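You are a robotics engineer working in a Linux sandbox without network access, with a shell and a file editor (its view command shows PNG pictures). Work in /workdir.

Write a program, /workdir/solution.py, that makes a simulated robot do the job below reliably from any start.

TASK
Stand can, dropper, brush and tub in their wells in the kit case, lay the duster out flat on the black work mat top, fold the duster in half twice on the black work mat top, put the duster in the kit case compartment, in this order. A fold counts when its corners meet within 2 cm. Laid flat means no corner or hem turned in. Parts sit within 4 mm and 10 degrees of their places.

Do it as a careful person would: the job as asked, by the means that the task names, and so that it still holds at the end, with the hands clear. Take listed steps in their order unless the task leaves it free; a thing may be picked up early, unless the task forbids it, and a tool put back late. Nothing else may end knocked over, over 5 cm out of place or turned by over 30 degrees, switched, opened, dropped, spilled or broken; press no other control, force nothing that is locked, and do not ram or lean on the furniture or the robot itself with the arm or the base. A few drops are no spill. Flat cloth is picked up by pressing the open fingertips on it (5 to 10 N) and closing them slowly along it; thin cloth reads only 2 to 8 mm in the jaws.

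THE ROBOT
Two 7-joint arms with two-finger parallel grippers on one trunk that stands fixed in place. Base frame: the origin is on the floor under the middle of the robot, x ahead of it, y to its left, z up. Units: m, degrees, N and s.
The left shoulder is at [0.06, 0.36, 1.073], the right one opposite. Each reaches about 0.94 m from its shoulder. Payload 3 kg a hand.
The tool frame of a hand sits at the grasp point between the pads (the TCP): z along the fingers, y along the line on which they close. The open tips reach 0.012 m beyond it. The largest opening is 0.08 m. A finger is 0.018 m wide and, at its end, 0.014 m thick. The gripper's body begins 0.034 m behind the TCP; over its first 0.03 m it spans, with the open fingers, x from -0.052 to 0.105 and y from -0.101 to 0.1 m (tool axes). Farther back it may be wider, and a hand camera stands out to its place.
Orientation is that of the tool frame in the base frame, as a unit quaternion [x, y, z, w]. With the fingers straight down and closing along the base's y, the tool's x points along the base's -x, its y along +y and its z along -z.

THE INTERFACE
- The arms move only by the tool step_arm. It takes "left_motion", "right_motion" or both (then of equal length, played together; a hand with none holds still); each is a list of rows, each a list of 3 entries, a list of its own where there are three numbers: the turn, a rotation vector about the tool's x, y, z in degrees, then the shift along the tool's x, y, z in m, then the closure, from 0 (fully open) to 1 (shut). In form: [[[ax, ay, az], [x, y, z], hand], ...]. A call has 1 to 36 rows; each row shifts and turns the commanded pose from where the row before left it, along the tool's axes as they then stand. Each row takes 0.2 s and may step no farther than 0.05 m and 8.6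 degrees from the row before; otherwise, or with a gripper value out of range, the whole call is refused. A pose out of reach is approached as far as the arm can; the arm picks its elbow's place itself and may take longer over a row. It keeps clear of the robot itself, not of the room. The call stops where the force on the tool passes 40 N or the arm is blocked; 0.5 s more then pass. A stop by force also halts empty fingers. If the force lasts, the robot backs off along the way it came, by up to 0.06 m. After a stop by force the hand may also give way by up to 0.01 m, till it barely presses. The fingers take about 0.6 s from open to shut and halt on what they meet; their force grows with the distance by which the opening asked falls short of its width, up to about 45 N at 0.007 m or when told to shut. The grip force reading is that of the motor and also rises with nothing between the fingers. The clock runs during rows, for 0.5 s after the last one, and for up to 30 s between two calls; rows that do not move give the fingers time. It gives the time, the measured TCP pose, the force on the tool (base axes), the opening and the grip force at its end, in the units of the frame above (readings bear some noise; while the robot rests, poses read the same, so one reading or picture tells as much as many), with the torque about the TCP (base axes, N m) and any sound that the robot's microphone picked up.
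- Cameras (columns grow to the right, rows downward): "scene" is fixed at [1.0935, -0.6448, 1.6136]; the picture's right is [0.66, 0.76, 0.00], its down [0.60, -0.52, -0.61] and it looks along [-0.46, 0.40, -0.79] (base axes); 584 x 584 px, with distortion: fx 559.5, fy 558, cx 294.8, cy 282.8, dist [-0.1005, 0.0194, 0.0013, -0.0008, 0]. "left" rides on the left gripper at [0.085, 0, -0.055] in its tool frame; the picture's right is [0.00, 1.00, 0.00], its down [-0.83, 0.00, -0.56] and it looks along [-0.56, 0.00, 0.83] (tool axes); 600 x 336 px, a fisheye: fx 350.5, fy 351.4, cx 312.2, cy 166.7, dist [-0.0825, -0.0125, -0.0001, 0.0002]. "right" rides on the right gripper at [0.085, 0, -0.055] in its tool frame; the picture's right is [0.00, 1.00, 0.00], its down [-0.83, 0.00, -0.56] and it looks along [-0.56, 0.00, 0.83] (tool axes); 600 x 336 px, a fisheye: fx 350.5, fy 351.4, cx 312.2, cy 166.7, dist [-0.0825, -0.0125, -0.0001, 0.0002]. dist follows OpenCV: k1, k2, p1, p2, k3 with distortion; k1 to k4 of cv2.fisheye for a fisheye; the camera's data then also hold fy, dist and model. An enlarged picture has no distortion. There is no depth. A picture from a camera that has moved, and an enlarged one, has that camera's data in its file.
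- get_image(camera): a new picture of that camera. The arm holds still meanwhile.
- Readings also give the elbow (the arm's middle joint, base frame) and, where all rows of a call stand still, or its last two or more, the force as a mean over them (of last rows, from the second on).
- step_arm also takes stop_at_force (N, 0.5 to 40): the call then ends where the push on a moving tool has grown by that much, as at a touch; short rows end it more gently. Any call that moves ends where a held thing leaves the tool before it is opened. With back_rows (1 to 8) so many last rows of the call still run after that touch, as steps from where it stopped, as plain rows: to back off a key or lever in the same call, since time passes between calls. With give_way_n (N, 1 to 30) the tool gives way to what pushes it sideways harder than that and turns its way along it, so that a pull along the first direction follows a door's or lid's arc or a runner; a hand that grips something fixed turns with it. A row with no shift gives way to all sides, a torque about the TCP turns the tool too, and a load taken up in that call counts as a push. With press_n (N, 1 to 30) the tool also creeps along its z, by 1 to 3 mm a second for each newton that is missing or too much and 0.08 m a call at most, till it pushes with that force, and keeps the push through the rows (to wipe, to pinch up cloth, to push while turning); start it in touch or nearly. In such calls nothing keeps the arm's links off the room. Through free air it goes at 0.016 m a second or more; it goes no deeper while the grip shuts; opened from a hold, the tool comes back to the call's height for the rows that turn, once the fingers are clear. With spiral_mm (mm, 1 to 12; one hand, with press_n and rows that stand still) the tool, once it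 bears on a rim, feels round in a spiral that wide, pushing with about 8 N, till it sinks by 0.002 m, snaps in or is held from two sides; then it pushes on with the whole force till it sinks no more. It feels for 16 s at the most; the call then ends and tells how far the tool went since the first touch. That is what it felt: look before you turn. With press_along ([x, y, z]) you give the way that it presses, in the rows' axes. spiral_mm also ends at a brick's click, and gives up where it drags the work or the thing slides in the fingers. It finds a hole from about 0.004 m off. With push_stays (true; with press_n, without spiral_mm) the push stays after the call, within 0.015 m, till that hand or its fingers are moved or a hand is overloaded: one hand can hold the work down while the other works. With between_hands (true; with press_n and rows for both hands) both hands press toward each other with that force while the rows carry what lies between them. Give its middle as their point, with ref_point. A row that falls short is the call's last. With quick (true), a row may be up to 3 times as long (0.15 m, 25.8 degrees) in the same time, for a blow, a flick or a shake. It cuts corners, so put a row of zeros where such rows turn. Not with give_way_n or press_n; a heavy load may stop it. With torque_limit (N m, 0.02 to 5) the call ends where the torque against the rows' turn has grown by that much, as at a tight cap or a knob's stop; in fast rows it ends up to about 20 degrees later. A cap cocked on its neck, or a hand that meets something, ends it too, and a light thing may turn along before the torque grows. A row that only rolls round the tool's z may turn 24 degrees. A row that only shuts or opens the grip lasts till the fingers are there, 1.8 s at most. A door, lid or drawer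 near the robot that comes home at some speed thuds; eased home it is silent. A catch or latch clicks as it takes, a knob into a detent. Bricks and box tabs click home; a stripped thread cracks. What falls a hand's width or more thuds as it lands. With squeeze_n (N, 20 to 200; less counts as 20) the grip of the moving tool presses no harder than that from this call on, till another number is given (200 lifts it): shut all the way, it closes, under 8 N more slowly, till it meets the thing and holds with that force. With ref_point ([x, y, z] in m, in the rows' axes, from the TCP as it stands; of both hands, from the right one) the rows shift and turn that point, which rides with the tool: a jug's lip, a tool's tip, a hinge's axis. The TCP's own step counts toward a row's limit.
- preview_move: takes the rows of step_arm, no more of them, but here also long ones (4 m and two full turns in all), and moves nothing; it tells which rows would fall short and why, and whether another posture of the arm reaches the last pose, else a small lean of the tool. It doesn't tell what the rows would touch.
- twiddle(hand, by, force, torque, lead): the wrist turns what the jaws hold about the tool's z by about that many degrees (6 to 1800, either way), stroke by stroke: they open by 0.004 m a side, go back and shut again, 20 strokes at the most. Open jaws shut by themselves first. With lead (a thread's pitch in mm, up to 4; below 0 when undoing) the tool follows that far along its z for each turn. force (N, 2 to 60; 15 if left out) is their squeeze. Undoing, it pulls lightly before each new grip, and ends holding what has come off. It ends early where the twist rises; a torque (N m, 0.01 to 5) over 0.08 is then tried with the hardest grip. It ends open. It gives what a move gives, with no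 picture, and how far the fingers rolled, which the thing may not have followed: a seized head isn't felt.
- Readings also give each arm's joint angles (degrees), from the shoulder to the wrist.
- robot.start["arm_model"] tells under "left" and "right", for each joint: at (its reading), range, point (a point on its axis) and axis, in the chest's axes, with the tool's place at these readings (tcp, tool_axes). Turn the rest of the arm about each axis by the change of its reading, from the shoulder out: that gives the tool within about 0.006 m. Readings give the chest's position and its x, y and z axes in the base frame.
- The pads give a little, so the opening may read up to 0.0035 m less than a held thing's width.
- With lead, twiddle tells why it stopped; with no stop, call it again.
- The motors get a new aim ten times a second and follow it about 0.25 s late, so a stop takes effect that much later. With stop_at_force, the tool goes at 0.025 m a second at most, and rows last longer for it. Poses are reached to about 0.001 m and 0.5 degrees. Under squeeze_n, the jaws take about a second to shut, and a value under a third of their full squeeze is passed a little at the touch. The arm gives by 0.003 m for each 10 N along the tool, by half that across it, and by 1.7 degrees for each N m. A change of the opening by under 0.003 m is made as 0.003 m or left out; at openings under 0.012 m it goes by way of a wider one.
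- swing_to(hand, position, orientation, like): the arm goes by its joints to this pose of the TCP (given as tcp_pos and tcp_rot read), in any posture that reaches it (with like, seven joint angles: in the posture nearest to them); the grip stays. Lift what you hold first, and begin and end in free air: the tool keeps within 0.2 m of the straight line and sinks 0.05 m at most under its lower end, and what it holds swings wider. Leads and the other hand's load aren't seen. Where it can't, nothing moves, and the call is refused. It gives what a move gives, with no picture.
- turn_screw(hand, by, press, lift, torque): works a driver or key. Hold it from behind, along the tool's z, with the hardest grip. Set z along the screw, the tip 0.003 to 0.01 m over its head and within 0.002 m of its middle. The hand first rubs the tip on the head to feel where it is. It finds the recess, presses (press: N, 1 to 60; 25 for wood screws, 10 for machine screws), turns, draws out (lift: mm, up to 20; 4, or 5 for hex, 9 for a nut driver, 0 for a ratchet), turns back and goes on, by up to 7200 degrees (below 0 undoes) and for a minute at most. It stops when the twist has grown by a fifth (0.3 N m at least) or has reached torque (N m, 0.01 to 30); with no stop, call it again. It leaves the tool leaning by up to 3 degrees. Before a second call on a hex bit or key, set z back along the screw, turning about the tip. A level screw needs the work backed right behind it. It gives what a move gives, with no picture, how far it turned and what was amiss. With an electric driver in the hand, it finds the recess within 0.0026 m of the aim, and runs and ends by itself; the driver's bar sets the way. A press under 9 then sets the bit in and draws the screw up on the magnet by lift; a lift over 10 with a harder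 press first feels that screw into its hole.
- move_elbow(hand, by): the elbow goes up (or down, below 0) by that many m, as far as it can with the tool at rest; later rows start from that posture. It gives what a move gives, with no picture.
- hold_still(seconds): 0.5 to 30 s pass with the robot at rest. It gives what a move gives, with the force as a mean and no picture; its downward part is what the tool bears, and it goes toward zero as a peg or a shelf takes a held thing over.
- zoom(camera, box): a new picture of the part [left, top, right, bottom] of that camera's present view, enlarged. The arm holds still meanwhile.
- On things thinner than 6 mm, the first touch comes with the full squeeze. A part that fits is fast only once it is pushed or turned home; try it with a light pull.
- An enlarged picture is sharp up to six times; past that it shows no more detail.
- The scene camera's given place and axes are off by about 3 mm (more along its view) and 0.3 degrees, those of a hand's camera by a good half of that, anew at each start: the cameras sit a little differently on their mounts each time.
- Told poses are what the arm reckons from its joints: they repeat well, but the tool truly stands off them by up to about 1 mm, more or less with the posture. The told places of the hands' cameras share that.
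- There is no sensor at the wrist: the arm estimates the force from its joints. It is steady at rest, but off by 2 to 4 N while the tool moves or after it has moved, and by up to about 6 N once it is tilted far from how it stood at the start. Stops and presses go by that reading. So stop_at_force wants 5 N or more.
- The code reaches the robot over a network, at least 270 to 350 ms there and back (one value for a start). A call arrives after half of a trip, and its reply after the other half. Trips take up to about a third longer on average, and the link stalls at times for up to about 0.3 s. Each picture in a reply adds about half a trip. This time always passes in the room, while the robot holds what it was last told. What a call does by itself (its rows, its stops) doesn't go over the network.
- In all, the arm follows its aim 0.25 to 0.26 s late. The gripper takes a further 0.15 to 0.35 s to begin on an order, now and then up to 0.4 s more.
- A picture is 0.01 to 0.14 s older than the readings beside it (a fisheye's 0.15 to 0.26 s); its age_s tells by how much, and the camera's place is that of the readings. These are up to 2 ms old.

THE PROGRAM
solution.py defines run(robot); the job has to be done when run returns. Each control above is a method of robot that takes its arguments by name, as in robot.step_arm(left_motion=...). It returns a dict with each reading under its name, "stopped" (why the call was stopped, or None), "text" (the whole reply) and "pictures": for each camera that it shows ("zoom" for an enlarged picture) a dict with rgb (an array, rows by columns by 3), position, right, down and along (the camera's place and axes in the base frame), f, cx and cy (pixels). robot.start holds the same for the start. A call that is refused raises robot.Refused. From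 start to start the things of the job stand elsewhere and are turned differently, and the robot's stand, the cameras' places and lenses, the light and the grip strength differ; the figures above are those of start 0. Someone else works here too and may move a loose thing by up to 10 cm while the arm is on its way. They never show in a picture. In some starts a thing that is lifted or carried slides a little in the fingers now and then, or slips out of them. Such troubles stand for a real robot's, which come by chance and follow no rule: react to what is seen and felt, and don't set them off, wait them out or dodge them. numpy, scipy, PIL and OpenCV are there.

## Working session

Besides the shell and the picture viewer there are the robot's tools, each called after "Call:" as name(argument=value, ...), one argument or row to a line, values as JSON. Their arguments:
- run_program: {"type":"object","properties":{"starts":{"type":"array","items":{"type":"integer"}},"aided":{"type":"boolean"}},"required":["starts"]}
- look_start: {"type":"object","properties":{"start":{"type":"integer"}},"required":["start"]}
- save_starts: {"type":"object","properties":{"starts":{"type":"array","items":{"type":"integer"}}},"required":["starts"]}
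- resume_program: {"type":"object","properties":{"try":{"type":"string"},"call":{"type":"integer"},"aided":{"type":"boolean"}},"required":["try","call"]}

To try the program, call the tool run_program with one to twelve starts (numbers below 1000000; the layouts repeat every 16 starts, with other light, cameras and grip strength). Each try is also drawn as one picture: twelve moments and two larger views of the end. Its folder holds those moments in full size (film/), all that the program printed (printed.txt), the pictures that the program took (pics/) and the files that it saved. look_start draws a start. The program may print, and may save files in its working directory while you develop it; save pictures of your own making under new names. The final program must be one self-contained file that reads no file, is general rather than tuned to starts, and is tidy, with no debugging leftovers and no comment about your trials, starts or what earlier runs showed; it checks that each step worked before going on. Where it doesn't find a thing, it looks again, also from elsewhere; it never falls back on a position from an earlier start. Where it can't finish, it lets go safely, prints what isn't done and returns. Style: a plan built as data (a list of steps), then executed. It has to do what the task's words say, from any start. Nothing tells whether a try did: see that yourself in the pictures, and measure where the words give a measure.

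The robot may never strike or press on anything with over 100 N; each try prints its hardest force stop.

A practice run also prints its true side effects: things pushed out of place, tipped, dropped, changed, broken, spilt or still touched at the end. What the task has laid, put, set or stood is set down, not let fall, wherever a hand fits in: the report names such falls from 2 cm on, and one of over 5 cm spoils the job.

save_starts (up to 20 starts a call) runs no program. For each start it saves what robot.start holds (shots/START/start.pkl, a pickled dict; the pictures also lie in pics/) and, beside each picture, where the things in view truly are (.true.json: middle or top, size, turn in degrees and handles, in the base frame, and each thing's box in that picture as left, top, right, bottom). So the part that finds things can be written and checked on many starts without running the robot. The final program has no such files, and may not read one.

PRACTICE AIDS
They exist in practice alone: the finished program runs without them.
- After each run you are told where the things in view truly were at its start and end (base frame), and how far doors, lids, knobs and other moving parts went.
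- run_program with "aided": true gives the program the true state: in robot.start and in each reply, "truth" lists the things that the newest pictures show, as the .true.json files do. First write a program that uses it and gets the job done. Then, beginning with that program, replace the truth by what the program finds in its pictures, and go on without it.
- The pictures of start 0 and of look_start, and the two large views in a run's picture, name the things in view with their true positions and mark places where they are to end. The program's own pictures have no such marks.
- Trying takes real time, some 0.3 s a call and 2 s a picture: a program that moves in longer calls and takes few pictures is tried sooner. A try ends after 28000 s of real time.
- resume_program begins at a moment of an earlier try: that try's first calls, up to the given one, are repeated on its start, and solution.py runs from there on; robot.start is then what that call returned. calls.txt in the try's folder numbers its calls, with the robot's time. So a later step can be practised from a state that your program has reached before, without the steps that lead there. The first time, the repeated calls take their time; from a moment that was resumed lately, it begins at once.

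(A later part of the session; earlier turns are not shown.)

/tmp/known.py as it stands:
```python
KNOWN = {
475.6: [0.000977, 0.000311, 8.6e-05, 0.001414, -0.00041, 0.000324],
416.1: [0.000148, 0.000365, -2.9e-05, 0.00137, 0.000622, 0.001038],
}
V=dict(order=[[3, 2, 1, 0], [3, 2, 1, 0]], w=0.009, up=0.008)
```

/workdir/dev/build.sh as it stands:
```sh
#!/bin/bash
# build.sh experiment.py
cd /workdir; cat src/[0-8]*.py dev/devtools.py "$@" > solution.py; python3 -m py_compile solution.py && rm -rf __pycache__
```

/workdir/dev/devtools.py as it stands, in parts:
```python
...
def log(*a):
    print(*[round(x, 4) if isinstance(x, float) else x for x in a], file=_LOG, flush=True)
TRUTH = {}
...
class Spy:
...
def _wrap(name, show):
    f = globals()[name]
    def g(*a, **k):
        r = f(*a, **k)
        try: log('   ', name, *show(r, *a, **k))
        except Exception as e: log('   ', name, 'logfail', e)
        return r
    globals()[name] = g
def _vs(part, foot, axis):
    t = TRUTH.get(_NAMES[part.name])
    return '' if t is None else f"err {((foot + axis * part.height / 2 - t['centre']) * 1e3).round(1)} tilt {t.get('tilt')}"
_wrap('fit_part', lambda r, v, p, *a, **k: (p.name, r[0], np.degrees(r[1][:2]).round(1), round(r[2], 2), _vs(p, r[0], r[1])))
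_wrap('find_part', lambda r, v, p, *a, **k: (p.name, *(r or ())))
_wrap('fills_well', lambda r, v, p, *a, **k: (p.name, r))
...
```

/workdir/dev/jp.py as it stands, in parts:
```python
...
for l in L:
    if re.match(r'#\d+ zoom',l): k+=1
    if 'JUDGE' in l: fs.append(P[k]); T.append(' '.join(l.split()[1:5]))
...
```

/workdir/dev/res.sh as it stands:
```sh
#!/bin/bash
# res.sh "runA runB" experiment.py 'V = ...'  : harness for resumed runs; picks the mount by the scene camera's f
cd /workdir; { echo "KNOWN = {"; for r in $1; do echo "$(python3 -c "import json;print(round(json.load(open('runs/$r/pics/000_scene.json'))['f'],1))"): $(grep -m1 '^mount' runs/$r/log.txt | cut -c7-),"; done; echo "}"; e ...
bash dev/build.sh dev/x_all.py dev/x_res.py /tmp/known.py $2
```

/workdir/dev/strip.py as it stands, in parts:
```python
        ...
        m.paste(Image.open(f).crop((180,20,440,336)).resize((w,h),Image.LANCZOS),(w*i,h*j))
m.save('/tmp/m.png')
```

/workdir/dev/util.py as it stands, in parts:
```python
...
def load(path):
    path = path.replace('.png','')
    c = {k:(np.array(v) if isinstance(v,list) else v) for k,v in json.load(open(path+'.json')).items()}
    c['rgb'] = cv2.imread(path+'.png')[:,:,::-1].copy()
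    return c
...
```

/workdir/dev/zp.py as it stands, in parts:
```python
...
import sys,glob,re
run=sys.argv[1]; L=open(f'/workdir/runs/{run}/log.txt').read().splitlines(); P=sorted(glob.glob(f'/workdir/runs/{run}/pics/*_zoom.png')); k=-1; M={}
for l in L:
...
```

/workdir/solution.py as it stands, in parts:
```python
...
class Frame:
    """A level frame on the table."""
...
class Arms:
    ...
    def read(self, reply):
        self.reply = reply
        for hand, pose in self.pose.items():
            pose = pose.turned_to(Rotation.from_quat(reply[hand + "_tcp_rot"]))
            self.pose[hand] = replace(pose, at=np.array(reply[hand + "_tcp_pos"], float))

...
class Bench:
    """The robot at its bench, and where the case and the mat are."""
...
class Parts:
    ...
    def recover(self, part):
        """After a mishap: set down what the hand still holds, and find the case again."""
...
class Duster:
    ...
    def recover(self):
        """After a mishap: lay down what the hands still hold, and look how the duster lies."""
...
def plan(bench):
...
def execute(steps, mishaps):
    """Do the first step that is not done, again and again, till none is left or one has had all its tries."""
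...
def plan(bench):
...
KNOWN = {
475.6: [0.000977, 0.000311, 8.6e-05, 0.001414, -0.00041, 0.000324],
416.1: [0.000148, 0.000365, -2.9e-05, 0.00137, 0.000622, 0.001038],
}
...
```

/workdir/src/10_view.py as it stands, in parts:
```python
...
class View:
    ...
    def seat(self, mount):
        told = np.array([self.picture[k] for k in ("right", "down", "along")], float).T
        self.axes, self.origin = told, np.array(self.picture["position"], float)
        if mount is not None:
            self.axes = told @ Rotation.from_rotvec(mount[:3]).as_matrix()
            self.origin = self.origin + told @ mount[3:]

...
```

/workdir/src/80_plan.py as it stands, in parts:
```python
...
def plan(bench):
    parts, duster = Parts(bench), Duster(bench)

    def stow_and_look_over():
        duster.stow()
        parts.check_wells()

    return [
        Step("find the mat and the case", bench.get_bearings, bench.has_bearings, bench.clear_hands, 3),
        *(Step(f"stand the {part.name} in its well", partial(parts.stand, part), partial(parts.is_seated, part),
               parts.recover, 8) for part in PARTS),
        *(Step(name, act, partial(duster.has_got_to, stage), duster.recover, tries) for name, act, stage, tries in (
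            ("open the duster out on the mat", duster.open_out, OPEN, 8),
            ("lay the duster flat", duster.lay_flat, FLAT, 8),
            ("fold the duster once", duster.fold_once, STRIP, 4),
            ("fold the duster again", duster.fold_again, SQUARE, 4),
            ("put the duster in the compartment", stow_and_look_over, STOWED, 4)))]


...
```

```bash
cd /workdir; cat > dev/x_pr.py <<'EOF'
# resumed parts run
def run(robot):
    b = Bench(Spy(robot)); f = b.eyes.first['scene']['f']
    b.eyes.mount['right'] = np.array(KNOWN[min(KNOWN, key=lambda k: abs(k - f))])
    b.mat = Frame(np.array(TRUTH['black work mat top']['top'][:2]), 0); b.case = Frame(np.array(TRUTH['kit case compartment']['top'][:2]) + [0.124, 0], 0)
    steps = plan(b)[:5]
    try:
        steps[1].recover(); execute(steps, (Trouble, robot.Refused))
    except Exception as e: log(traceback.format_exc()); print('CRASH', repr(e)[:200])
    print([s.done() for s in steps], b.arms.robot.n)
EOF
python3 - <<'EOF'
p='/workdir/dev/devtools.py'; s=open(p).read()
s=s.replace("_wrap('find_part', lambda r, v, p, *a, **k: (p.name, *(r or ())))","_wrap('find_fallen_part', lambda r, v, p, *a, **k: (p.name, len(v), *((*r, _vs(p, *r)) if r else ())))")
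open(p,'w').write(s)
EOF
grep -n "hold_still" runs/041_start13/calls.txt | head -2; grep -n "hold_still" runs/041_start17/calls.txt | head -5;  bash dev/res.sh "041_start13 041_start17" dev/x_pr.py ""; python3 -m pyflakes solution.py 2>/dev/null | head
```

```text
41:41 68.1 s hold_still
56:56 96.3 s hold_still
60:60 105.9 s hold_still
79:79 147.3 s hold_still
95:95 181.3 s hold_still
126:126 256.8 s hold_still
140:140 288.4 s hold_still
```

Call:
resume_program(
  try="041_start13",
  call=41,
  aided=true,
)

```text
start 13: the program ran to its end; ended at 744 s after 292 calls; force stops 0; side effects: none; picture: runs/066_start13/film.png
truly, at the start (base frame, m): spray can middle [0.882, -0.387, 0.794], turned -176.0 degrees; oil dropper middle [0.614, -0.378, 0.777], turned 47.0 degrees; dusting brush middle [0.673, -0.355, 0.785], turned -101.0 degrees; swab tub middle [0.764, -0.35, 0.779], turned -75.0 degrees; duster middle [0.667, 0.151, 0.756], its own corners [[0.585, 0.244, 0.746], [0.561, 0.062, 0.745], [0.771, 0.059, 0.745], [0.777, 0.24, 0.745]], 54% lying open; black work mat top top [0.73, -0.145, 0.742], turned -90.0 degrees; kit case compartment top [0.675, -0.517, 0.744], turned -90.0 degrees; rag dish middle [0.67, 0.151, 0.751], turned -91.0 degrees; new battery middle [0.62, 0.288, 0.771], turned -82.0 degrees; thick lens middle [0.718, 0.36, 0.85], turned -90.0 degrees; reflector cup middle [0.718, 0.36, 0.833], turned -90.0 degrees; lantern head middle [0.718, 0.36, 0.825], turned -90.0 degrees; kit case middle [0.71, -0.517, 0.757], turned -90.0 degrees; lantern body middle [0.718, 0.36, 0.769], turned -90.0 degrees; scrap tray middle [0.862, 0.26, 0.755], turned -90.0 degrees
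truly, at the end (base frame, m): spray can middle [0.798, -0.447, 0.798], turned -175.0 degrees; oil dropper middle [0.8, -0.491, 0.781], turned 161.0 degrees; dusting brush middle [0.799, -0.533, 0.789], turned -47.0 degrees; swab tub middle [0.801, -0.587, 0.783], turned -6.0 degrees; duster middle [0.667, 0.151, 0.756], its own corners [[0.585, 0.244, 0.746], [0.561, 0.062, 0.745], [0.771, 0.059, 0.745], [0.777, 0.24, 0.745]], 54% lying open; black work mat top top [0.73, -0.145, 0.742], turned -90.0 degrees; kit case compartment top [0.675, -0.52, 0.744], turned -89.0 degrees; kit case middle [0.71, -0.519, 0.757], turned -89.0 degrees; thick lens middle [0.718, 0.36, 0.85], turned -90.0 degrees; reflector cup middle [0.718, 0.36, 0.833], turned -90.0 degrees; lantern head middle [0.718, 0.36, 0.825], turned -90.0 degrees; new battery middle [0.62, 0.288, 0.771], turned -82.0 degrees; lantern body middle [0.718, 0.36, 0.769], turned -90.0 degrees
stand the dropper in its well: stopped in row 22 (right hand): the held thing left the tool
stand the dropper in its well: stopped in row 21 (right hand): the held thing left the tool
stand the brush in its well: stopped in row 4 (right hand): the held thing left the tool
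stand the brush in its well: stopped in row 4 (right hand): the held thing left the tool
stand the brush in its well: stopped in row 10 (right hand): the held thing left the tool
[True, True, True, True, True] 289
```

Call:
resume_program(
  try="041_start17",
  call=126,
  aided=true,
)

```text
start 17: the program ran to its end; ended at 412 s after 71 calls; force stops 0; side effects: none; picture: runs/067_start17/film.png
truly, at the start (base frame, m): spray can middle [0.773, -0.356, 0.794], turned -177.0 degrees; oil dropper middle [0.687, -0.364, 0.777], turned 154.0 degrees; dusting brush middle [0.614, -0.33, 0.786], turned 77.0 degrees; swab tub middle [0.942, -0.356, 0.779], turned -161.0 degrees; duster middle [0.738, 0.13, 0.756], its own corners [[0.653, 0.221, 0.746], [0.634, 0.039, 0.745], [0.844, 0.04, 0.745], [0.845, 0.221, 0.745]], 54% lying open; black work mat top top [0.78, -0.145, 0.742], turned -90.0 degrees; kit case compartment top [0.725, -0.517, 0.744], turned -90.0 degrees; rag dish middle [0.74, 0.13, 0.751], turned -90.0 degrees; new battery middle [0.67, 0.288, 0.771], turned -82.0 degrees; kit case middle [0.76, -0.517, 0.757], turned -90.0 degrees; sponge middle [0.25, -0.67, 0.776]; thick lens middle [0.768, 0.36, 0.85], turned -90.0 degrees; reflector cup middle [0.768, 0.36, 0.833], turned -90.0 degrees; lantern head middle [0.768, 0.36, 0.825], turned -90.0 degrees
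truly, at the end (base frame, m): spray can middle [0.849, -0.446, 0.798], turned -178.0 degrees; oil dropper middle [0.848, -0.492, 0.781], turned 134.0 degrees; dusting brush middle [0.849, -0.533, 0.789], turned 21.0 degrees; swab tub middle [0.849, -0.586, 0.783], turned -120.0 degrees; duster middle [0.738, 0.13, 0.756], its own corners [[0.653, 0.221, 0.746], [0.634, 0.039, 0.745], [0.844, 0.04, 0.745], [0.845, 0.221, 0.745]], 54% lying open; black work mat top top [0.78, -0.145, 0.742], turned -90.0 degrees; kit case compartment top [0.725, -0.518, 0.744], turned -90.0 degrees; kit case middle [0.76, -0.518, 0.757], turned -90.0 degrees; thick lens middle [0.768, 0.36, 0.85], turned -90.0 degrees; reflector cup middle [0.768, 0.36, 0.833], turned -90.0 degrees; new battery middle [0.67, 0.288, 0.771], turned -82.0 degrees; lantern head middle [0.768, 0.36, 0.825], turned -90.0 degrees; lantern body middle [0.768, 0.36, 0.769], turned -90.0 degrees
[True, True, True, True, True] 68
```

```bash
cd /workdir; sed -i 's/parts.recover, 8)/parts.recover, 16)/' src/80_plan.py; python3 dev/mock2.py 1 2>&1 | tail -8; bash dev/build.sh dev/x_all.py
```

```text
open_out 1
lay_flat 2
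fold_once 3
fold_again 4
stow 5
```

Call:
run_program(
  starts=[1,2,3,4,5,6,7,8,9,10,12,14],
  aided=true,
)

```text
start 1: the program ran to its end; ended at 353 s after 160 calls; force stops 0; side effects: none; picture: runs/068_start1/film.png
truly, at the start (base frame, m): spray can middle [0.773, -0.356, 0.794], turned -177.0 degrees; oil dropper middle [0.687, -0.364, 0.777], turned 154.0 degrees; dusting brush middle [0.614, -0.33, 0.786], turned 77.0 degrees; swab tub middle [0.942, -0.356, 0.779], turned -161.0 degrees; duster middle [0.738, 0.13, 0.756], its own corners [[0.653, 0.221, 0.746], [0.634, 0.039, 0.745], [0.844, 0.04, 0.745], [0.845, 0.221, 0.745]], 54% lying open; black work mat top top [0.78, -0.145, 0.742], turned -90.0 degrees; kit case compartment top [0.725, -0.517, 0.744], turned -90.0 degrees; rag dish middle [0.74, 0.13, 0.751], turned -90.0 degrees; new battery middle [0.67, 0.288, 0.771], turned -82.0 degrees; kit case middle [0.76, -0.517, 0.757], turned -90.0 degrees; thick lens middle [0.768, 0.36, 0.85], turned -90.0 degrees
truly, at the end (base frame, m): spray can middle [0.85, -0.445, 0.798], turned -177.0 degrees; oil dropper middle [0.85, -0.49, 0.781], turned 144.0 degrees; dusting brush middle [0.849, -0.53, 0.789], turned 18.0 degrees; swab tub middle [0.85, -0.586, 0.783], turned -120.0 degrees; duster middle [0.729, -0.518, 0.748], its own corners [[0.8, -0.452, 0.745], [0.793, -0.459, 0.745], [0.784, -0.455, 0.747], [0.792, -0.45, 0.746]], 27% lying open; black work mat top top [0.78, -0.145, 0.742], turned -90.0 degrees; kit case compartment top [0.725, -0.517, 0.744], turned -90.0 degrees; thick lens middle [0.768, 0.36, 0.85], turned -90.0 degrees; reflector cup middle [0.768, 0.36, 0.833], turned -90.0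 degrees; new battery middle [0.67, 0.288, 0.771], turned -82.0 degrees; lantern head middle [0.768, 0.36, 0.825], turned -90.0 degrees; light puck middle [0.768, 0.36, 0.826], turned -90.0 degrees; kit case middle [0.76, -0.517, 0.757], turned -90.0 degrees; sponge middle [0.25, -0.67, 0.776]; lantern body middle [0.768, 0.36, 0.769], turned -90.0 degrees
all done
f1 [6,2][4,1] w3.4/4.9 f2 15 [[0,4],[-8,3],[1,-8],[7,1]] w4.0 end 16

start 2: the program ran to its end; ended at 472 s after 216 calls; force stops 0; side effects: none; picture: runs/068_start2/film.png
truly, at the start (base frame, m): spray can middle [0.912, -0.381, 0.794], turned 56.0 degrees; oil dropper middle [0.584, -0.354, 0.777], turned -126.0 degrees; dusting brush middle [0.648, -0.38, 0.785], turned 71.0 degrees; swab tub middle [0.821, -0.34, 0.779], turned -124.0 degrees; duster middle [0.682, 0.126, 0.756], its own corners [[0.601, 0.22, 0.746], [0.575, 0.038, 0.745], [0.785, 0.032, 0.745], [0.793, 0.213, 0.745]], 53% lying open; black work mat top top [0.73, -0.145, 0.742], turned -90.0 degrees; kit case compartment top [0.675, -0.517, 0.744], turned -90.0 degrees; rag dish middle [0.685, 0.125, 0.751], turned -92.0 degrees; new battery middle [0.62, 0.288, 0.771], turned -82.0 degrees; thick lens middle [0.718, 0.36, 0.85], turned -90.0 degrees; reflector cup middle [0.718, 0.36, 0.833], turned -90.0 degrees; lantern head middle [0.718, 0.36, 0.825], turned -90.0 degrees; scrap tray middle [0.862, 0.26, 0.755], turned -90.0 degrees; lantern body middle [0.718, 0.36, 0.769], turned -90.0 degrees; kit case middle [0.71, -0.517, 0.757], turned -90.0 degrees
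truly, at the end (base frame, m): spray can middle [0.8, -0.446, 0.798], turned 55.0 degrees; oil dropper middle [0.799, -0.492, 0.781], turned -72.0 degrees; dusting brush middle [0.799, -0.532, 0.789], turned 116.0 degrees; swab tub middle [0.801, -0.587, 0.783], turned -94.0 degrees; duster middle [0.68, -0.517, 0.748], its own corners [[0.752, -0.453, 0.745], [0.744, -0.458, 0.745], [0.74, -0.456, 0.747], [0.745, -0.452, 0.747]], 28% lying open; black work mat top top [0.73, -0.145, 0.742], turned -90.0 degrees; kit case compartment top [0.675, -0.518, 0.744], turned -90.0 degrees; thick lens middle [0.718, 0.36, 0.85], turned -90.0 degrees; lantern head middle [0.718, 0.36, 0.825], turned -90.0 degrees; kit case middle [0.71, -0.518, 0.757], turned -90.0 degrees; new battery middle [0.62, 0.288, 0.771], turned -82.0 degrees; lantern body middle [0.718, 0.36, 0.769], turned -90.0 degrees; sponge middle [0.2, -0.67, 0.776]
stand the brush in its well: stopped in row 8 (right hand): the held thing left the tool
stand the brush in its well: stopped in row 4 (right hand): the held thing left the tool
all done
f1 [7,2][1,3] w3.9/5.0 f2 12 [[0,4],[-6,2],[0,-7],[6,1]] w4.1 end 13

start 3: the program ran to its end; ended at 447 s after 205 calls; force stops 0; side effects: none; picture: runs/068_start3/film.png
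truly, at the start (base frame, m): spray can middle [0.933, -0.355, 0.794], turned -153.0 degrees; oil dropper middle [0.583, -0.359, 0.777], turned -29.0 degrees; dusting brush middle [0.645, -0.38, 0.785], turned -97.0 degrees; swab tub middle [0.722, -0.35, 0.779], turned -81.0 degrees; duster middle [0.676, 0.133, 0.756], its own corners [[0.591, 0.223, 0.746], [0.574, 0.04, 0.745], [0.784, 0.044, 0.745], [0.783, 0.225, 0.745]], 55% lying open; black work mat top top [0.73, -0.145, 0.742], turned -90.0 degrees; kit case compartment top [0.675, -0.517, 0.744], turned -90.0 degrees; rag dish middle [0.679, 0.133, 0.751], turned -89.0 degrees; thick lens middle [0.718, 0.36, 0.85], turned -90.0 degrees; new battery middle [0.62, 0.288, 0.771], turned -82.0 degrees; reflector cup middle [0.718, 0.36, 0.833], turned -90.0 degrees; lantern head middle [0.718, 0.36, 0.825], turned -90.0 degrees; light puck middle [0.718, 0.36, 0.826], turned -90.0 degrees; kit case middle [0.71, -0.517, 0.757], turned -90.0 degrees; lantern body middle [0.718, 0.36, 0.769], turned -90.0 degrees; scrap tray middle [0.862, 0.26, 0.755], turned -90.0 degrees
truly, at the end (base frame, m): spray can middle [0.8, -0.445, 0.798], turned -148.0 degrees; oil dropper middle [0.801, -0.491, 0.781], turned 31.0 degrees; dusting brush middle [0.799, -0.532, 0.789], turned -65.0 degrees; swab tub middle [0.799, -0.585, 0.783], turned -41.0 degrees; duster middle [0.678, -0.518, 0.748], its own corners [[0.749, -0.452, 0.745], [0.744, -0.46, 0.745], [0.738, -0.457, 0.747], [0.742, -0.451, 0.748]], 27% lying open; black work mat top top [0.73, -0.145, 0.742], turned -90.0 degrees; kit case compartment top [0.675, -0.517, 0.744], turned -90.0 degrees; thick lens middle [0.718, 0.36, 0.85], turned -90.0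 degrees; reflector cup middle [0.718, 0.36, 0.833], turned -90.0 degrees; lantern head middle [0.718, 0.36, 0.825], turned -90.0 degrees; light puck middle [0.718, 0.36, 0.826], turned -90.0 degrees; kit case middle [0.71, -0.517, 0.757], turned -90.0 degrees; new battery middle [0.62, 0.288, 0.771], turned -82.0 degrees; lantern body middle [0.718, 0.36, 0.769], turned -90.0 degrees; sponge middle [0.2, -0.67, 0.776]
stand the can in its well: stopped in row 4 (right hand): the held thing left the tool
all done
f1 [8,2][2,2] w3.8/4.8 f2 11 [[-2,4],[-5,1],[1,-7],[5,2]] w4.5 end 12

start 4: the program ran to its end; ended at 451 s after 196 calls; force stops 0; side effects: none; picture: runs/068_start4/film.png
truly, at the start (base frame, m): spray can middle [0.896, -0.428, 0.794], turned 105.0 degrees; oil dropper middle [0.709, -0.367, 0.777], turned 77.0 degrees; dusting brush middle [0.78, -0.343, 0.785], turned 126.0 degrees; swab tub middle [0.847, -0.353, 0.779], turned 93.0 degrees; duster middle [0.672, 0.145, 0.756], its own corners [[0.592, 0.24, 0.746], [0.564, 0.058, 0.745], [0.774, 0.051, 0.745], [0.784, 0.231, 0.745]], 54% lying open; black work mat top top [0.73, -0.145, 0.742], turned -90.0 degrees; kit case compartment top [0.675, -0.517, 0.744], turned -90.0 degrees; kit case middle [0.71, -0.517, 0.757], turned -90.0 degrees; rag dish middle [0.674, 0.145, 0.751], turned -92.0 degrees; new battery middle [0.62, 0.288, 0.771], turned -82.0 degrees; thick lens middle [0.718, 0.36, 0.85], turned -90.0 degrees; reflector cup middle [0.718, 0.36, 0.833], turned -90.0 degrees; lantern head middle [0.718, 0.36, 0.825], turned -90.0 degrees; light puck middle [0.718, 0.36, 0.826], turned -90.0 degrees
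truly, at the end (base frame, m): spray can middle [0.801, -0.446, 0.798], turned 106.0 degrees; oil dropper middle [0.799, -0.491, 0.781], turned 176.0 degrees; dusting brush middle [0.801, -0.533, 0.789], turned 135.0 degrees; swab tub middle [0.8, -0.585, 0.783], turned 122.0 degrees; duster middle [0.675, -0.513, 0.748], its own corners [[0.73, -0.44, 0.747], [0.74, -0.448, 0.745], [0.737, -0.443, 0.747], [0.706, -0.433, 0.751]], 28% lying open; black work mat top top [0.73, -0.145, 0.742], turned -90.0 degrees; kit case compartment top [0.676, -0.518, 0.744], turned -90.0 degrees; thick lens middle [0.718, 0.36, 0.85], turned -90.0 degrees; reflector cup middle [0.718, 0.36, 0.833], turned -90.0 degrees; lantern head middle [0.718, 0.36, 0.825], turned -90.0 degrees; light puck middle [0.718, 0.36, 0.826], turned -90.0 degrees; kit case middle [0.711, -0.518, 0.757], turned -90.0 degrees; new battery middle [0.62, 0.288, 0.771], turned -82.0 degrees; lantern body middle [0.718, 0.36, 0.769], turned -90.0 degrees; sponge middle [0.2, -0.67, 0.776]
put the duster in the compartment: the right hand has pinched 2.2 mm of cloth
put the duster in the compartment: the right hand has pinched 2.2 mm of cloth
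put the duster in the compartment: the right hand has pinched 2.2 mm of cloth
all done
f1 [7,1][2,2] w3.6/4.3 f2 34 [[-16,13],[8,-6],[8,-11],[0,3]] w2.2 f2 33 [[-17,13],[8,-5],[8,-9],[0,1]] w2.2 f2 33 [[-18,12],[8,-4],[9,-8],[1,0]] w2.2 f2 34 [[-19,11],[8,-3],[10,-7],[1,-1]] w2.4 end 38

start 5: the program ran to its end; ended at 373 s after 170 calls; force stops 0; side effects: none; picture: runs/068_start5/film.png
truly, at the start (base frame, m): spray can middle [0.881, -0.376, 0.794], turned 160.0 degrees; oil dropper middle [0.586, -0.354, 0.777], turned 40.0 degrees; dusting brush middle [0.667, -0.329, 0.786], turned -104.0 degrees; swab tub middle [0.732, -0.362, 0.779], turned -95.0 degrees; duster middle [0.668, 0.14, 0.756], its own corners [[0.582, 0.23, 0.746], [0.566, 0.047, 0.745], [0.776, 0.052, 0.745], [0.774, 0.233, 0.745]], 54% lying open; black work mat top top [0.73, -0.145, 0.742], turned -90.0 degrees; kit case compartment top [0.675, -0.517, 0.744], turned -90.0 degrees; rag dish middle [0.67, 0.14, 0.751], turned -89.0 degrees; new battery middle [0.62, 0.288, 0.771], turned -82.0 degrees; thick lens middle [0.718, 0.36, 0.85], turned -90.0 degrees; reflector cup middle [0.718, 0.36, 0.833], turned -90.0 degrees; lantern head middle [0.718, 0.36, 0.825], turned -90.0 degrees; kit case middle [0.71, -0.517, 0.757], turned -90.0 degrees
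truly, at the end (base frame, m): spray can middle [0.8, -0.445, 0.798], turned 159.0 degrees; oil dropper middle [0.8, -0.491, 0.781], turned 100.0 degrees; dusting brush middle [0.799, -0.531, 0.789], turned -64.0 degrees; swab tub middle [0.799, -0.585, 0.783], turned -94.0 degrees; duster middle [0.68, -0.519, 0.748], its own corners [[0.75, -0.453, 0.745], [0.745, -0.46, 0.745], [0.741, -0.459, 0.746], [0.731, -0.443, 0.75]], 27% lying open; black work mat top top [0.73, -0.145, 0.742], turned -90.0 degrees; kit case compartment top [0.675, -0.517, 0.744], turned -90.0 degrees; thick lens middle [0.718, 0.36, 0.85], turned -90.0 degrees; reflector cup middle [0.718, 0.36, 0.833], turned -90.0 degrees; lantern head middle [0.718, 0.36, 0.825], turned -90.0 degrees; kit case middle [0.71, -0.517, 0.757], turned -90.0 degrees; new battery middle [0.62, 0.288, 0.771], turned -82.0 degrees; lantern body middle [0.718, 0.36, 0.769], turned -90.0 degrees; sponge middle [0.2, -0.67, 0.776]
all done
f1 [9,1][3,1] w3.7/4.1 f2 32 [[-11,17],[-1,-5],[3,-12],[8,0]] w4.6 end 23

start 6: the program ran to its end; ended at 470 s after 205 calls; force stops 0; side effects: none; picture: runs/068_start6/film.png
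truly, at the start (base frame, m): spray can middle [0.936, -0.42, 0.794], turned 52.0 degrees; oil dropper middle [0.616, -0.37, 0.777], turned -17.0 degrees; dusting brush middle [0.557, -0.382, 0.785], turned -79.0 degrees; swab tub middle [0.767, -0.352, 0.779], turned 163.0 degrees; duster middle [0.676, 0.137, 0.756], its own corners [[0.582, 0.217, 0.746], [0.584, 0.033, 0.745], [0.793, 0.06, 0.745], [0.772, 0.24, 0.745]], 54% lying open; black work mat top top [0.73, -0.145, 0.742], turned -90.0 degrees; kit case compartment top [0.675, -0.517, 0.744], turned -90.0 degrees; rag dish middle [0.679, 0.137, 0.751], turned -83.0 degrees; new battery middle [0.62, 0.288, 0.771], turned -82.0 degrees; thick lens middle [0.718, 0.36, 0.85], turned -90.0 degrees; lantern head middle [0.718, 0.36, 0.825], turned -90.0 degrees; kit case middle [0.71, -0.517, 0.757], turned -90.0 degrees
truly, at the end (base frame, m): spray can middle [0.801, -0.447, 0.798], turned 62.0 degrees; oil dropper middle [0.8, -0.492, 0.781], turned 150.0 degrees; dusting brush middle [0.8, -0.533, 0.789], turned -49.0 degrees; swab tub middle [0.799, -0.588, 0.783], turned -29.0 degrees; duster middle [0.68, -0.523, 0.748], its own corners [[0.754, -0.462, 0.745], [0.748, -0.467, 0.745], [0.743, -0.467, 0.747], [0.734, -0.451, 0.749]], 27% lying open; black work mat top top [0.73, -0.145, 0.742], turned -90.0 degrees; kit case compartment top [0.675, -0.518, 0.744], turned -90.0 degrees; thick lens middle [0.718, 0.36, 0.85], turned -90.0 degrees; lantern head middle [0.718, 0.36, 0.825], turned -90.0 degrees; kit case middle [0.71, -0.518, 0.757], turned -90.0 degrees; new battery middle [0.62, 0.288, 0.771], turned -82.0 degrees; lantern body middle [0.718, 0.36, 0.769], turned -90.0 degrees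; sponge middle [0.2, -0.67, 0.776]
stand the tub in its well: stopped in row 12 (right hand): the held thing left the tool
solution.py:380: RuntimeWarning: invalid value encountered in sqrt
  points.append(foot + height * axis + radius * (lean * facing + sign * np.sqrt(1 - lean ** 2) * side))
all done
f1 [6,3][4,-1] w3.6/3.9 f2 33 [[-11,17],[-2,-5],[5,-12],[9,1]] w4.5 end 23

start 7: the program ran to its end; ended at 450 s after 193 calls; force stops 0; side effects: none; picture: runs/068_start7/film.png
truly, at the start (base frame, m): spray can middle [0.898, -0.437, 0.794], turned -59.0 degrees; oil dropper middle [0.555, -0.325, 0.777], turned 127.0 degrees; dusting brush middle [0.614, -0.372, 0.785], turned -38.0 degrees; swab tub middle [0.821, -0.338, 0.779], turned 123.0 degrees; duster middle [0.67, 0.126, 0.756], its own corners [[0.59, 0.221, 0.746], [0.562, 0.039, 0.745], [0.772, 0.032, 0.745], [0.782, 0.213, 0.745]], 54% lying open; black work mat top top [0.73, -0.145, 0.742], turned -90.0 degrees; kit case compartment top [0.675, -0.517, 0.744], turned -90.0 degrees; rag dish middle [0.672, 0.126, 0.751], turned -92.0 degrees; thick lens middle [0.718, 0.36, 0.85], turned -90.0 degrees; reflector cup middle [0.718, 0.36, 0.833], turned -90.0 degrees; lantern head middle [0.718, 0.36, 0.825], turned -90.0 degrees; new battery middle [0.62, 0.288, 0.771], turned -82.0 degrees; lantern body middle [0.718, 0.36, 0.769], turned -90.0 degrees; scrap tray middle [0.862, 0.26, 0.755], turned -90.0 degrees; kit case middle [0.71, -0.517, 0.757], turned -90.0 degrees
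truly, at the end (base frame, m): spray can middle [0.799, -0.446, 0.798], turned -58.0 degrees; oil dropper middle [0.8, -0.491, 0.781], turned -173.0 degrees; dusting brush middle [0.8, -0.532, 0.789], turned -5.0 degrees; swab tub middle [0.8, -0.587, 0.783], turned 152.0 degrees; duster middle [0.678, -0.509, 0.748], its own corners [[0.749, -0.446, 0.745], [0.74, -0.447, 0.745], [0.721, -0.431, 0.749], [0.727, -0.428, 0.75]], 29% lying open; black work mat top top [0.73, -0.145, 0.742], turned -90.0 degrees; kit case compartment top [0.676, -0.517, 0.744], turned -90.0 degrees; thick lens middle [0.718, 0.36, 0.85], turned -90.0 degrees; reflector cup middle [0.718, 0.36, 0.833], turned -90.0 degrees; lantern head middle [0.718, 0.36, 0.825], turned -90.0 degrees; kit case middle [0.711, -0.518, 0.757], turned -90.0 degrees; new battery middle [0.62, 0.288, 0.771], turned -82.0 degrees; lantern body middle [0.718, 0.36, 0.769], turned -90.0 degrees; sponge middle [0.2, -0.67, 0.776]
put the duster in the compartment: the right hand has pinched 2.0 mm of cloth
put the duster in the compartment: the right hand has pinched 2.0 mm of cloth
put the duster in the compartment: the right hand has pinched 2.0 mm of cloth
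all done
f1 [5,4][3,3] w3.8/3.6 f2 25 [[-4,10],[-10,6],[5,-13],[9,-3]] w2.0 f2 26 [[-5,11],[-10,8],[5,-12],[10,-8]] w2.0 f2 26 [[-4,11],[-10,9],[4,-11],[10,-8]] w2.0 f2 28 [[-3,12],[-10,9],[4,-11],[10,-10]] w2.0 end 32

start 8: the program ran to its end; ended at 403 s after 187 calls; force stops 0; side effects: none; picture: runs/068_start8/film.png
truly, at the start (base frame, m): spray can middle [0.843, -0.365, 0.794], turned -91.0 degrees; oil dropper middle [0.934, -0.328, 0.777], turned 92.0 degrees; dusting brush middle [0.694, -0.348, 0.785], turned 26.0 degrees; swab tub middle [0.785, -0.347, 0.779], turned -89.0 degrees; duster middle [0.676, 0.14, 0.756], its own corners [[0.595, 0.234, 0.746], [0.568, 0.053, 0.745], [0.778, 0.045, 0.745], [0.787, 0.226, 0.745]], 54% lying open; black work mat top top [0.73, -0.145, 0.742], turned -90.0 degrees; kit case compartment top [0.675, -0.517, 0.744], turned -90.0 degrees; rag dish middle [0.678, 0.139, 0.751], turned -92.0 degrees; new battery middle [0.62, 0.288, 0.771], turned -82.0 degrees; thick lens middle [0.718, 0.36, 0.85], turned -90.0 degrees; lantern head middle [0.718, 0.36, 0.825], turned -90.0 degrees; lantern body middle [0.718, 0.36, 0.769], turned -90.0 degrees
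truly, at the end (base frame, m): spray can middle [0.8, -0.446, 0.798], turned -91.0 degrees; oil dropper middle [0.798, -0.49, 0.781], turned 171.0 degrees; dusting brush middle [0.8, -0.532, 0.789], turned 55.0 degrees; swab tub middle [0.8, -0.584, 0.783], turned -89.0 degrees; duster middle [0.677, -0.517, 0.748], its own corners [[0.743, -0.448, 0.745], [0.742, -0.456, 0.745], [0.736, -0.454, 0.747], [0.732, -0.446, 0.749]], 26% lying open; black work mat top top [0.73, -0.145, 0.742], turned -90.0 degrees; kit case compartment top [0.675, -0.517, 0.744], turned -90.0 degrees; thick lens middle [0.718, 0.36, 0.85], turned -90.0 degrees; lantern head middle [0.718, 0.36, 0.825], turned -90.0 degrees; kit case middle [0.71, -0.517, 0.757], turned -90.0 degrees; new battery middle [0.62, 0.288, 0.771], turned -82.0 degrees; lantern body middle [0.718, 0.36, 0.769], turned -90.0 degrees; sponge middle [0.2, -0.67, 0.776]
put the duster in the compartment: the right hand has pinched 3.5 mm of cloth
put the duster in the compartment: the right hand has pinched 3.5 mm of cloth
put the duster in the compartment: the right hand has pinched 3.5 mm of cloth
all done
f1 [6,1][2,1] w3.5/3.7 f2 16 [[-5,7],[-2,0],[3,-8],[5,1]] w3.5 f2 17 [[-5,7],[-3,1],[2,-8],[6,0]] w3.5 f2 17 [[-5,7],[-3,1],[3,-8],[5,0]] w3.5 f2 17 [[-5,8],[-3,0],[2,-8],[6,0]] w3.5 end 15

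start 9: the program ran to its end; ended at 418 s after 189 calls; force stops 0; side effects: none; picture: runs/068_start9/film.png
truly, at the start (base frame, m): spray can middle [0.809, -0.418, 0.794], turned -125.0 degrees; oil dropper middle [0.656, -0.413, 0.777], turned 51.0 degrees; dusting brush middle [0.703, -0.395, 0.785], turned -10.0 degrees; swab tub middle [0.919, -0.41, 0.779], turned 49.0 degrees; duster middle [0.673, 0.102, 0.756], its own corners [[0.594, 0.198, 0.746], [0.564, 0.017, 0.745], [0.774, 0.006, 0.745], [0.786, 0.187, 0.745]], 54% lying open; black work mat top top [0.73, -0.195, 0.742], turned -90.0 degrees; kit case compartment top [0.675, -0.567, 0.744], turned -90.0 degrees; new battery middle [0.62, 0.238, 0.771], turned -82.0 degrees; rag dish middle [0.676, 0.102, 0.751], turned -93.0 degrees; thick lens middle [0.718, 0.31, 0.85], turned -90.0 degrees; reflector cup middle [0.718, 0.31, 0.833], turned -90.0 degrees; lantern head middle [0.718, 0.31, 0.825], turned -90.0 degrees; sponge middle [0.2, -0.72, 0.776]; lantern body middle [0.718, 0.31, 0.769], turned -90.0 degrees
truly, at the end (base frame, m): spray can middle [0.799, -0.495, 0.798], turned -126.0 degrees; oil dropper middle [0.799, -0.54, 0.781], turned 112.0 degrees; dusting brush middle [0.8, -0.582, 0.789], turned 30.0 degrees; swab tub middle [0.8, -0.636, 0.783], turned 100.0 degrees; duster middle [0.682, -0.562, 0.748], its own corners [[0.755, -0.501, 0.745], [0.742, -0.498, 0.745], [0.73, -0.49, 0.747], [0.74, -0.488, 0.747]], 28% lying open; black work mat top top [0.73, -0.195, 0.742], turned -90.0 degrees; kit case compartment top [0.675, -0.567, 0.744], turned -90.0 degrees; thick lens middle [0.718, 0.31, 0.85], turned -90.0 degrees; kit case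 middle [0.71, -0.567, 0.757], turned -90.0 degrees; lantern head middle [0.718, 0.31, 0.825], turned -90.0 degrees; new battery middle [0.62, 0.238, 0.771], turned -82.0 degrees; lantern body middle [0.718, 0.31, 0.769], turned -90.0 degrees
put the duster in the compartment: the right hand has pinched 2.2 mm of cloth
put the duster in the compartment: the right hand has pinched 2.3 mm of cloth
put the duster in the compartment: the right hand has pinched 2.2 mm of cloth
all done
f1 [8,2][4,3] w3.4/5.0 f2 23 [[2,2],[-12,3],[-1,-6],[11,1]] w2.2 f2 23 [[2,3],[-11,5],[-1,-3],[10,-6]] w2.3 f2 24 [[2,4],[-11,6],[-1,-2],[10,-7]] w2.2 f2 25 [[2,5],[-11,7],[-1,-3],[10,-8]] w2.2 end 27

start 10: the program ran to its end; ended at 362 s after 160 calls; force stops 0; side effects: none; picture: runs/068_start10/film.png
truly, at the start (base frame, m): spray can middle [0.74, -0.37, 0.794], turned -71.0 degrees; oil dropper middle [0.909, -0.355, 0.777], turned -5.0 degrees; dusting brush middle [0.658, -0.367, 0.785], turned 4.0 degrees; swab tub middle [0.585, -0.333, 0.78], turned -92.0 degrees; duster middle [0.673, 0.13, 0.756], its own corners [[0.594, 0.225, 0.746], [0.565, 0.044, 0.745], [0.775, 0.035, 0.745], [0.786, 0.216, 0.745]], 54% lying open; black work mat top top [0.73, -0.145, 0.742], turned -90.0 degrees; kit case compartment top [0.675, -0.517, 0.744], turned -90.0 degrees; thick lens middle [0.718, 0.36, 0.85], turned -90.0 degrees; rag dish middle [0.676, 0.13, 0.751], turned -93.0 degrees; reflector cup middle [0.718, 0.36, 0.833], turned -90.0 degrees; lantern head middle [0.718, 0.36, 0.825], turned -90.0 degrees; new battery middle [0.62, 0.288, 0.771], turned -82.0 degrees; lantern body middle [0.718, 0.36, 0.769], turned -90.0 degrees; scrap tray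 middle [0.862, 0.26, 0.755], turned -90.0 degrees
truly, at the end (base frame, m): spray can middle [0.8, -0.445, 0.798], turned -70.0 degrees; oil dropper middle [0.799, -0.491, 0.781], turned 55.0 degrees; dusting brush middle [0.799, -0.531, 0.789], turned 34.0 degrees; swab tub middle [0.8, -0.586, 0.783], turned -52.0 degrees; duster middle [0.681, -0.517, 0.75], its own corners [[0.746, -0.447, 0.747], [0.743, -0.456, 0.745], [0.743, -0.455, 0.746], [0.727, -0.442, 0.75]], 26% lying open; black work mat top top [0.73, -0.145, 0.742], turned -90.0 degrees; kit case compartment top [0.675, -0.517, 0.744], turned -90.0 degrees; thick lens middle [0.718, 0.36, 0.85], turned -90.0 degrees; lantern head middle [0.718, 0.36, 0.825], turned -90.0 degrees; kit case middle [0.71, -0.517, 0.757], turned -90.0 degrees; new battery middle [0.62, 0.288, 0.771], turned -82.0 degrees; lantern body middle [0.718, 0.36, 0.769], turned -90.0 degrees; sponge middle [0.2, -0.67, 0.776]
all done
f1 [8,2][1,0] w3.6/4.2 f2 24 [[-10,11],[1,-3],[0,-11],[8,2]] w4.6 end 22

start 12: the program ran to its end; ended at 373 s after 160 calls; force stops 0; side effects: none; picture: runs/068_start12/film.png
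truly, at the start (base frame, m): spray can middle [0.794, -0.376, 0.794], turned -94.0 degrees; oil dropper middle [0.859, -0.375, 0.777], turned 65.0 degrees; dusting brush middle [0.942, -0.28, 0.785], turned 164.0 degrees; swab tub middle [0.664, -0.358, 0.779], turned -119.0 degrees; duster middle [0.677, 0.145, 0.756], its own corners [[0.593, 0.236, 0.746], [0.573, 0.054, 0.745], [0.783, 0.054, 0.745], [0.786, 0.235, 0.745]], 52% lying open; black work mat top top [0.73, -0.145, 0.742], turned -90.0 degrees; kit case compartment top [0.675, -0.517, 0.744], turned -90.0 degrees; rag dish middle [0.68, 0.144, 0.751], turned -90.0 degrees; new battery middle [0.62, 0.288, 0.771], turned -82.0 degrees; kit case middle [0.71, -0.517, 0.757], turned -90.0 degrees; thick lens middle [0.718, 0.36, 0.85], turned -90.0 degrees; reflector cup middle [0.718, 0.36, 0.833], turned -90.0 degrees; lantern head middle [0.718, 0.36, 0.825], turned -90.0 degrees; light puck middle [0.718, 0.36, 0.826], turned -90.0 degrees
truly, at the end (base frame, m): spray can middle [0.801, -0.446, 0.798], turned -93.0 degrees; oil dropper middle [0.799, -0.491, 0.781], turned -145.0 degrees; dusting brush middle [0.8, -0.532, 0.789], turned -155.0 degrees; swab tub middle [0.801, -0.585, 0.783], turned -79.0 degrees; duster middle [0.679, -0.517, 0.748], its own corners [[0.746, -0.452, 0.745], [0.741, -0.457, 0.745], [0.737, -0.454, 0.747], [0.743, -0.45, 0.747]], 27% lying open; black work mat top top [0.73, -0.145, 0.742], turned -90.0 degrees; kit case compartment top [0.675, -0.517, 0.744], turned -90.0 degrees; thick lens middle [0.718, 0.36, 0.85], turned -90.0 degrees; reflector cup middle [0.718, 0.36, 0.833], turned -90.0 degrees; lantern head middle [0.718, 0.36, 0.825], turned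 -90.0 degrees; light puck middle [0.718, 0.36, 0.826], turned -90.0 degrees; kit case middle [0.71, -0.517, 0.757], turned -90.0 degrees; new battery middle [0.62, 0.288, 0.771], turned -82.0 degrees; lantern body middle [0.718, 0.36, 0.769], turned -90.0 degrees; sponge middle [0.2, -0.67, 0.776]
all done
f1 [4,0][1,3] w3.9/4.5 f2 12 [[1,5],[-4,2],[0,-7],[4,0]] w4.5 end 9

start 14: the program ran to its end; ended at 441 s after 192 calls; force stops 0; side effects: none; picture: runs/068_start14/film.png
truly, at the start (base frame, m): spray can middle [0.806, -0.336, 0.794], turned -51.0 degrees; oil dropper middle [0.632, -0.258, 0.779], turned -163.0 degrees; dusting brush middle [0.631, -0.375, 0.785], turned -118.0 degrees; swab tub middle [0.736, -0.351, 0.779], turned -96.0 degrees; duster middle [0.667, 0.153, 0.756], its own corners [[0.584, 0.246, 0.746], [0.562, 0.064, 0.745], [0.772, 0.061, 0.745], [0.777, 0.242, 0.745]], 53% lying open; black work mat top top [0.73, -0.145, 0.742], turned -90.0 degrees; kit case compartment top [0.675, -0.517, 0.744], turned -90.0 degrees; rag dish middle [0.669, 0.153, 0.751], turned -91.0 degrees; new battery middle [0.62, 0.288, 0.771], turned -82.0 degrees
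truly, at the end (base frame, m): spray can middle [0.801, -0.444, 0.798], turned -50.0 degrees; oil dropper middle [0.801, -0.491, 0.781], turned -83.0 degrees; dusting brush middle [0.8, -0.531, 0.789], turned -89.0 degrees; swab tub middle [0.801, -0.584, 0.783], turned -47.0 degrees; duster middle [0.679, -0.511, 0.749], its own corners [[0.74, -0.445, 0.746], [0.743, -0.449, 0.745], [0.728, -0.428, 0.749], [0.734, -0.446, 0.748]], 28% lying open; black work mat top top [0.73, -0.145, 0.742], turned -90.0 degrees; kit case compartment top [0.676, -0.516, 0.744], turned -90.0 degrees; thick lens middle [0.718, 0.36, 0.85], turned -90.0 degrees; lantern head middle [0.718, 0.36, 0.825], turned -90.0 degrees; kit case middle [0.711, -0.516, 0.757], turned -90.0 degrees; new battery middle [0.62, 0.288, 0.771], turned -82.0 degrees; lantern body middle [0.718, 0.36, 0.769], turned -90.0 degrees; sponge middle [0.2, -0.67, 0.776]
put the duster in the compartment: the right hand has pinched 3.4 mm of cloth
put the duster in the compartment: the right hand has pinched 2.0 mm of cloth
put the duster in the compartment: the right hand has pinched 2.2 mm of cloth
all done
f1 [5,3][2,2] w3.2/3.6 f2 24 [[-3,-1],[-6,12],[5,-10],[3,-1]] w3.4 f2 24 [[-4,-2],[-3,16],[4,-8],[3,-6]] w2.0 f2 25 [[-3,-2],[-3,16],[3,-8],[3,-6]] w2.2 f2 24 [[-3,-3],[-3,16],[4,-7],[2,-6]] w2.0 end 26
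```

```bash
cd /workdir; cat > dev/sq.py <<'EOF'
"""sq.py aim size cols run...: the first picture judged with that aim, cropped round the duster, true corners marked"""
import sys,glob,re,json,ast
import numpy as np, cv2
aim,size,cols=sys.argv[1],int(sys.argv[2]),int(sys.argv[3]); ims=[]
for run in sys.argv[4:]:
    L=open(f'/workdir/runs/{run}/log.txt').read().splitlines(); P=sorted(glob.glob(f'/workdir/runs/{run}/pics/*_zoom.png')); k=-1
    for i,l in enumerate(L):
        if re.match(r'#\d+ zoom',l): k+=1
        if l.strip().startswith('JUDGE '+aim):
            C=np.array(json.loads(L[i+1][4:])['C']); J=json.load(open(P[k][:-3]+'json')); im=cv2.imread(P[k])
            A=np.array([J['right'],J['down'],J['along']]).T; o=np.array(J['position'])
            def pr(p): q=(np.array(p)-o)@A; return q[...,:2]/q[...,2:]*J['f']+[J['cx'],J['cy']]
            m=np.array(ast.literal_eval(l[l.index('{'):])['centre']); R=0.095 if aim!='3' else 0.16
            g=np.linspace(R,-R,size); X,Y=np.meshgrid(g+m[0],g+m[1],indexing='ij'); uv=pr(np.stack([X,Y,np.full_like(X,0.746)],-1)).astype(np.float32)
            im=cv2.remap(im,uv,None,cv2.INTER_CUBIC)
            for n,c in enumerate(C):
                p=(int((R-(c[1]-m[1]))/2/R*size),int((R-(c[0]-m[0]))/2/R*size)); cv2.circle(im,p,2,(0,0,255),-1); cv2.putText(im,str(n),(p[0]+3,p[1]-3),0,0.35,(255,0,255),1)
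            cv2.putText(im,run[4:]+' %d'%(1e3*max(np.linalg.norm(a-b) for a in C for b in C)),(3,12),0,0.45,(255,255,255),1); ims.append(im); break
ims+= [np.zeros_like(ims[0])]*(-len(ims)%cols)
cv2.imwrite('/tmp/m.png',np.vstack([np.hstack(ims[i:i+cols]) for i in range(0,len(ims),cols)]))
EOF
python3 dev/sq.py 4 340 4 068_start{1,2,3,12,4,5,6,10,7,9,14,8}
```

```text
(no output)
```

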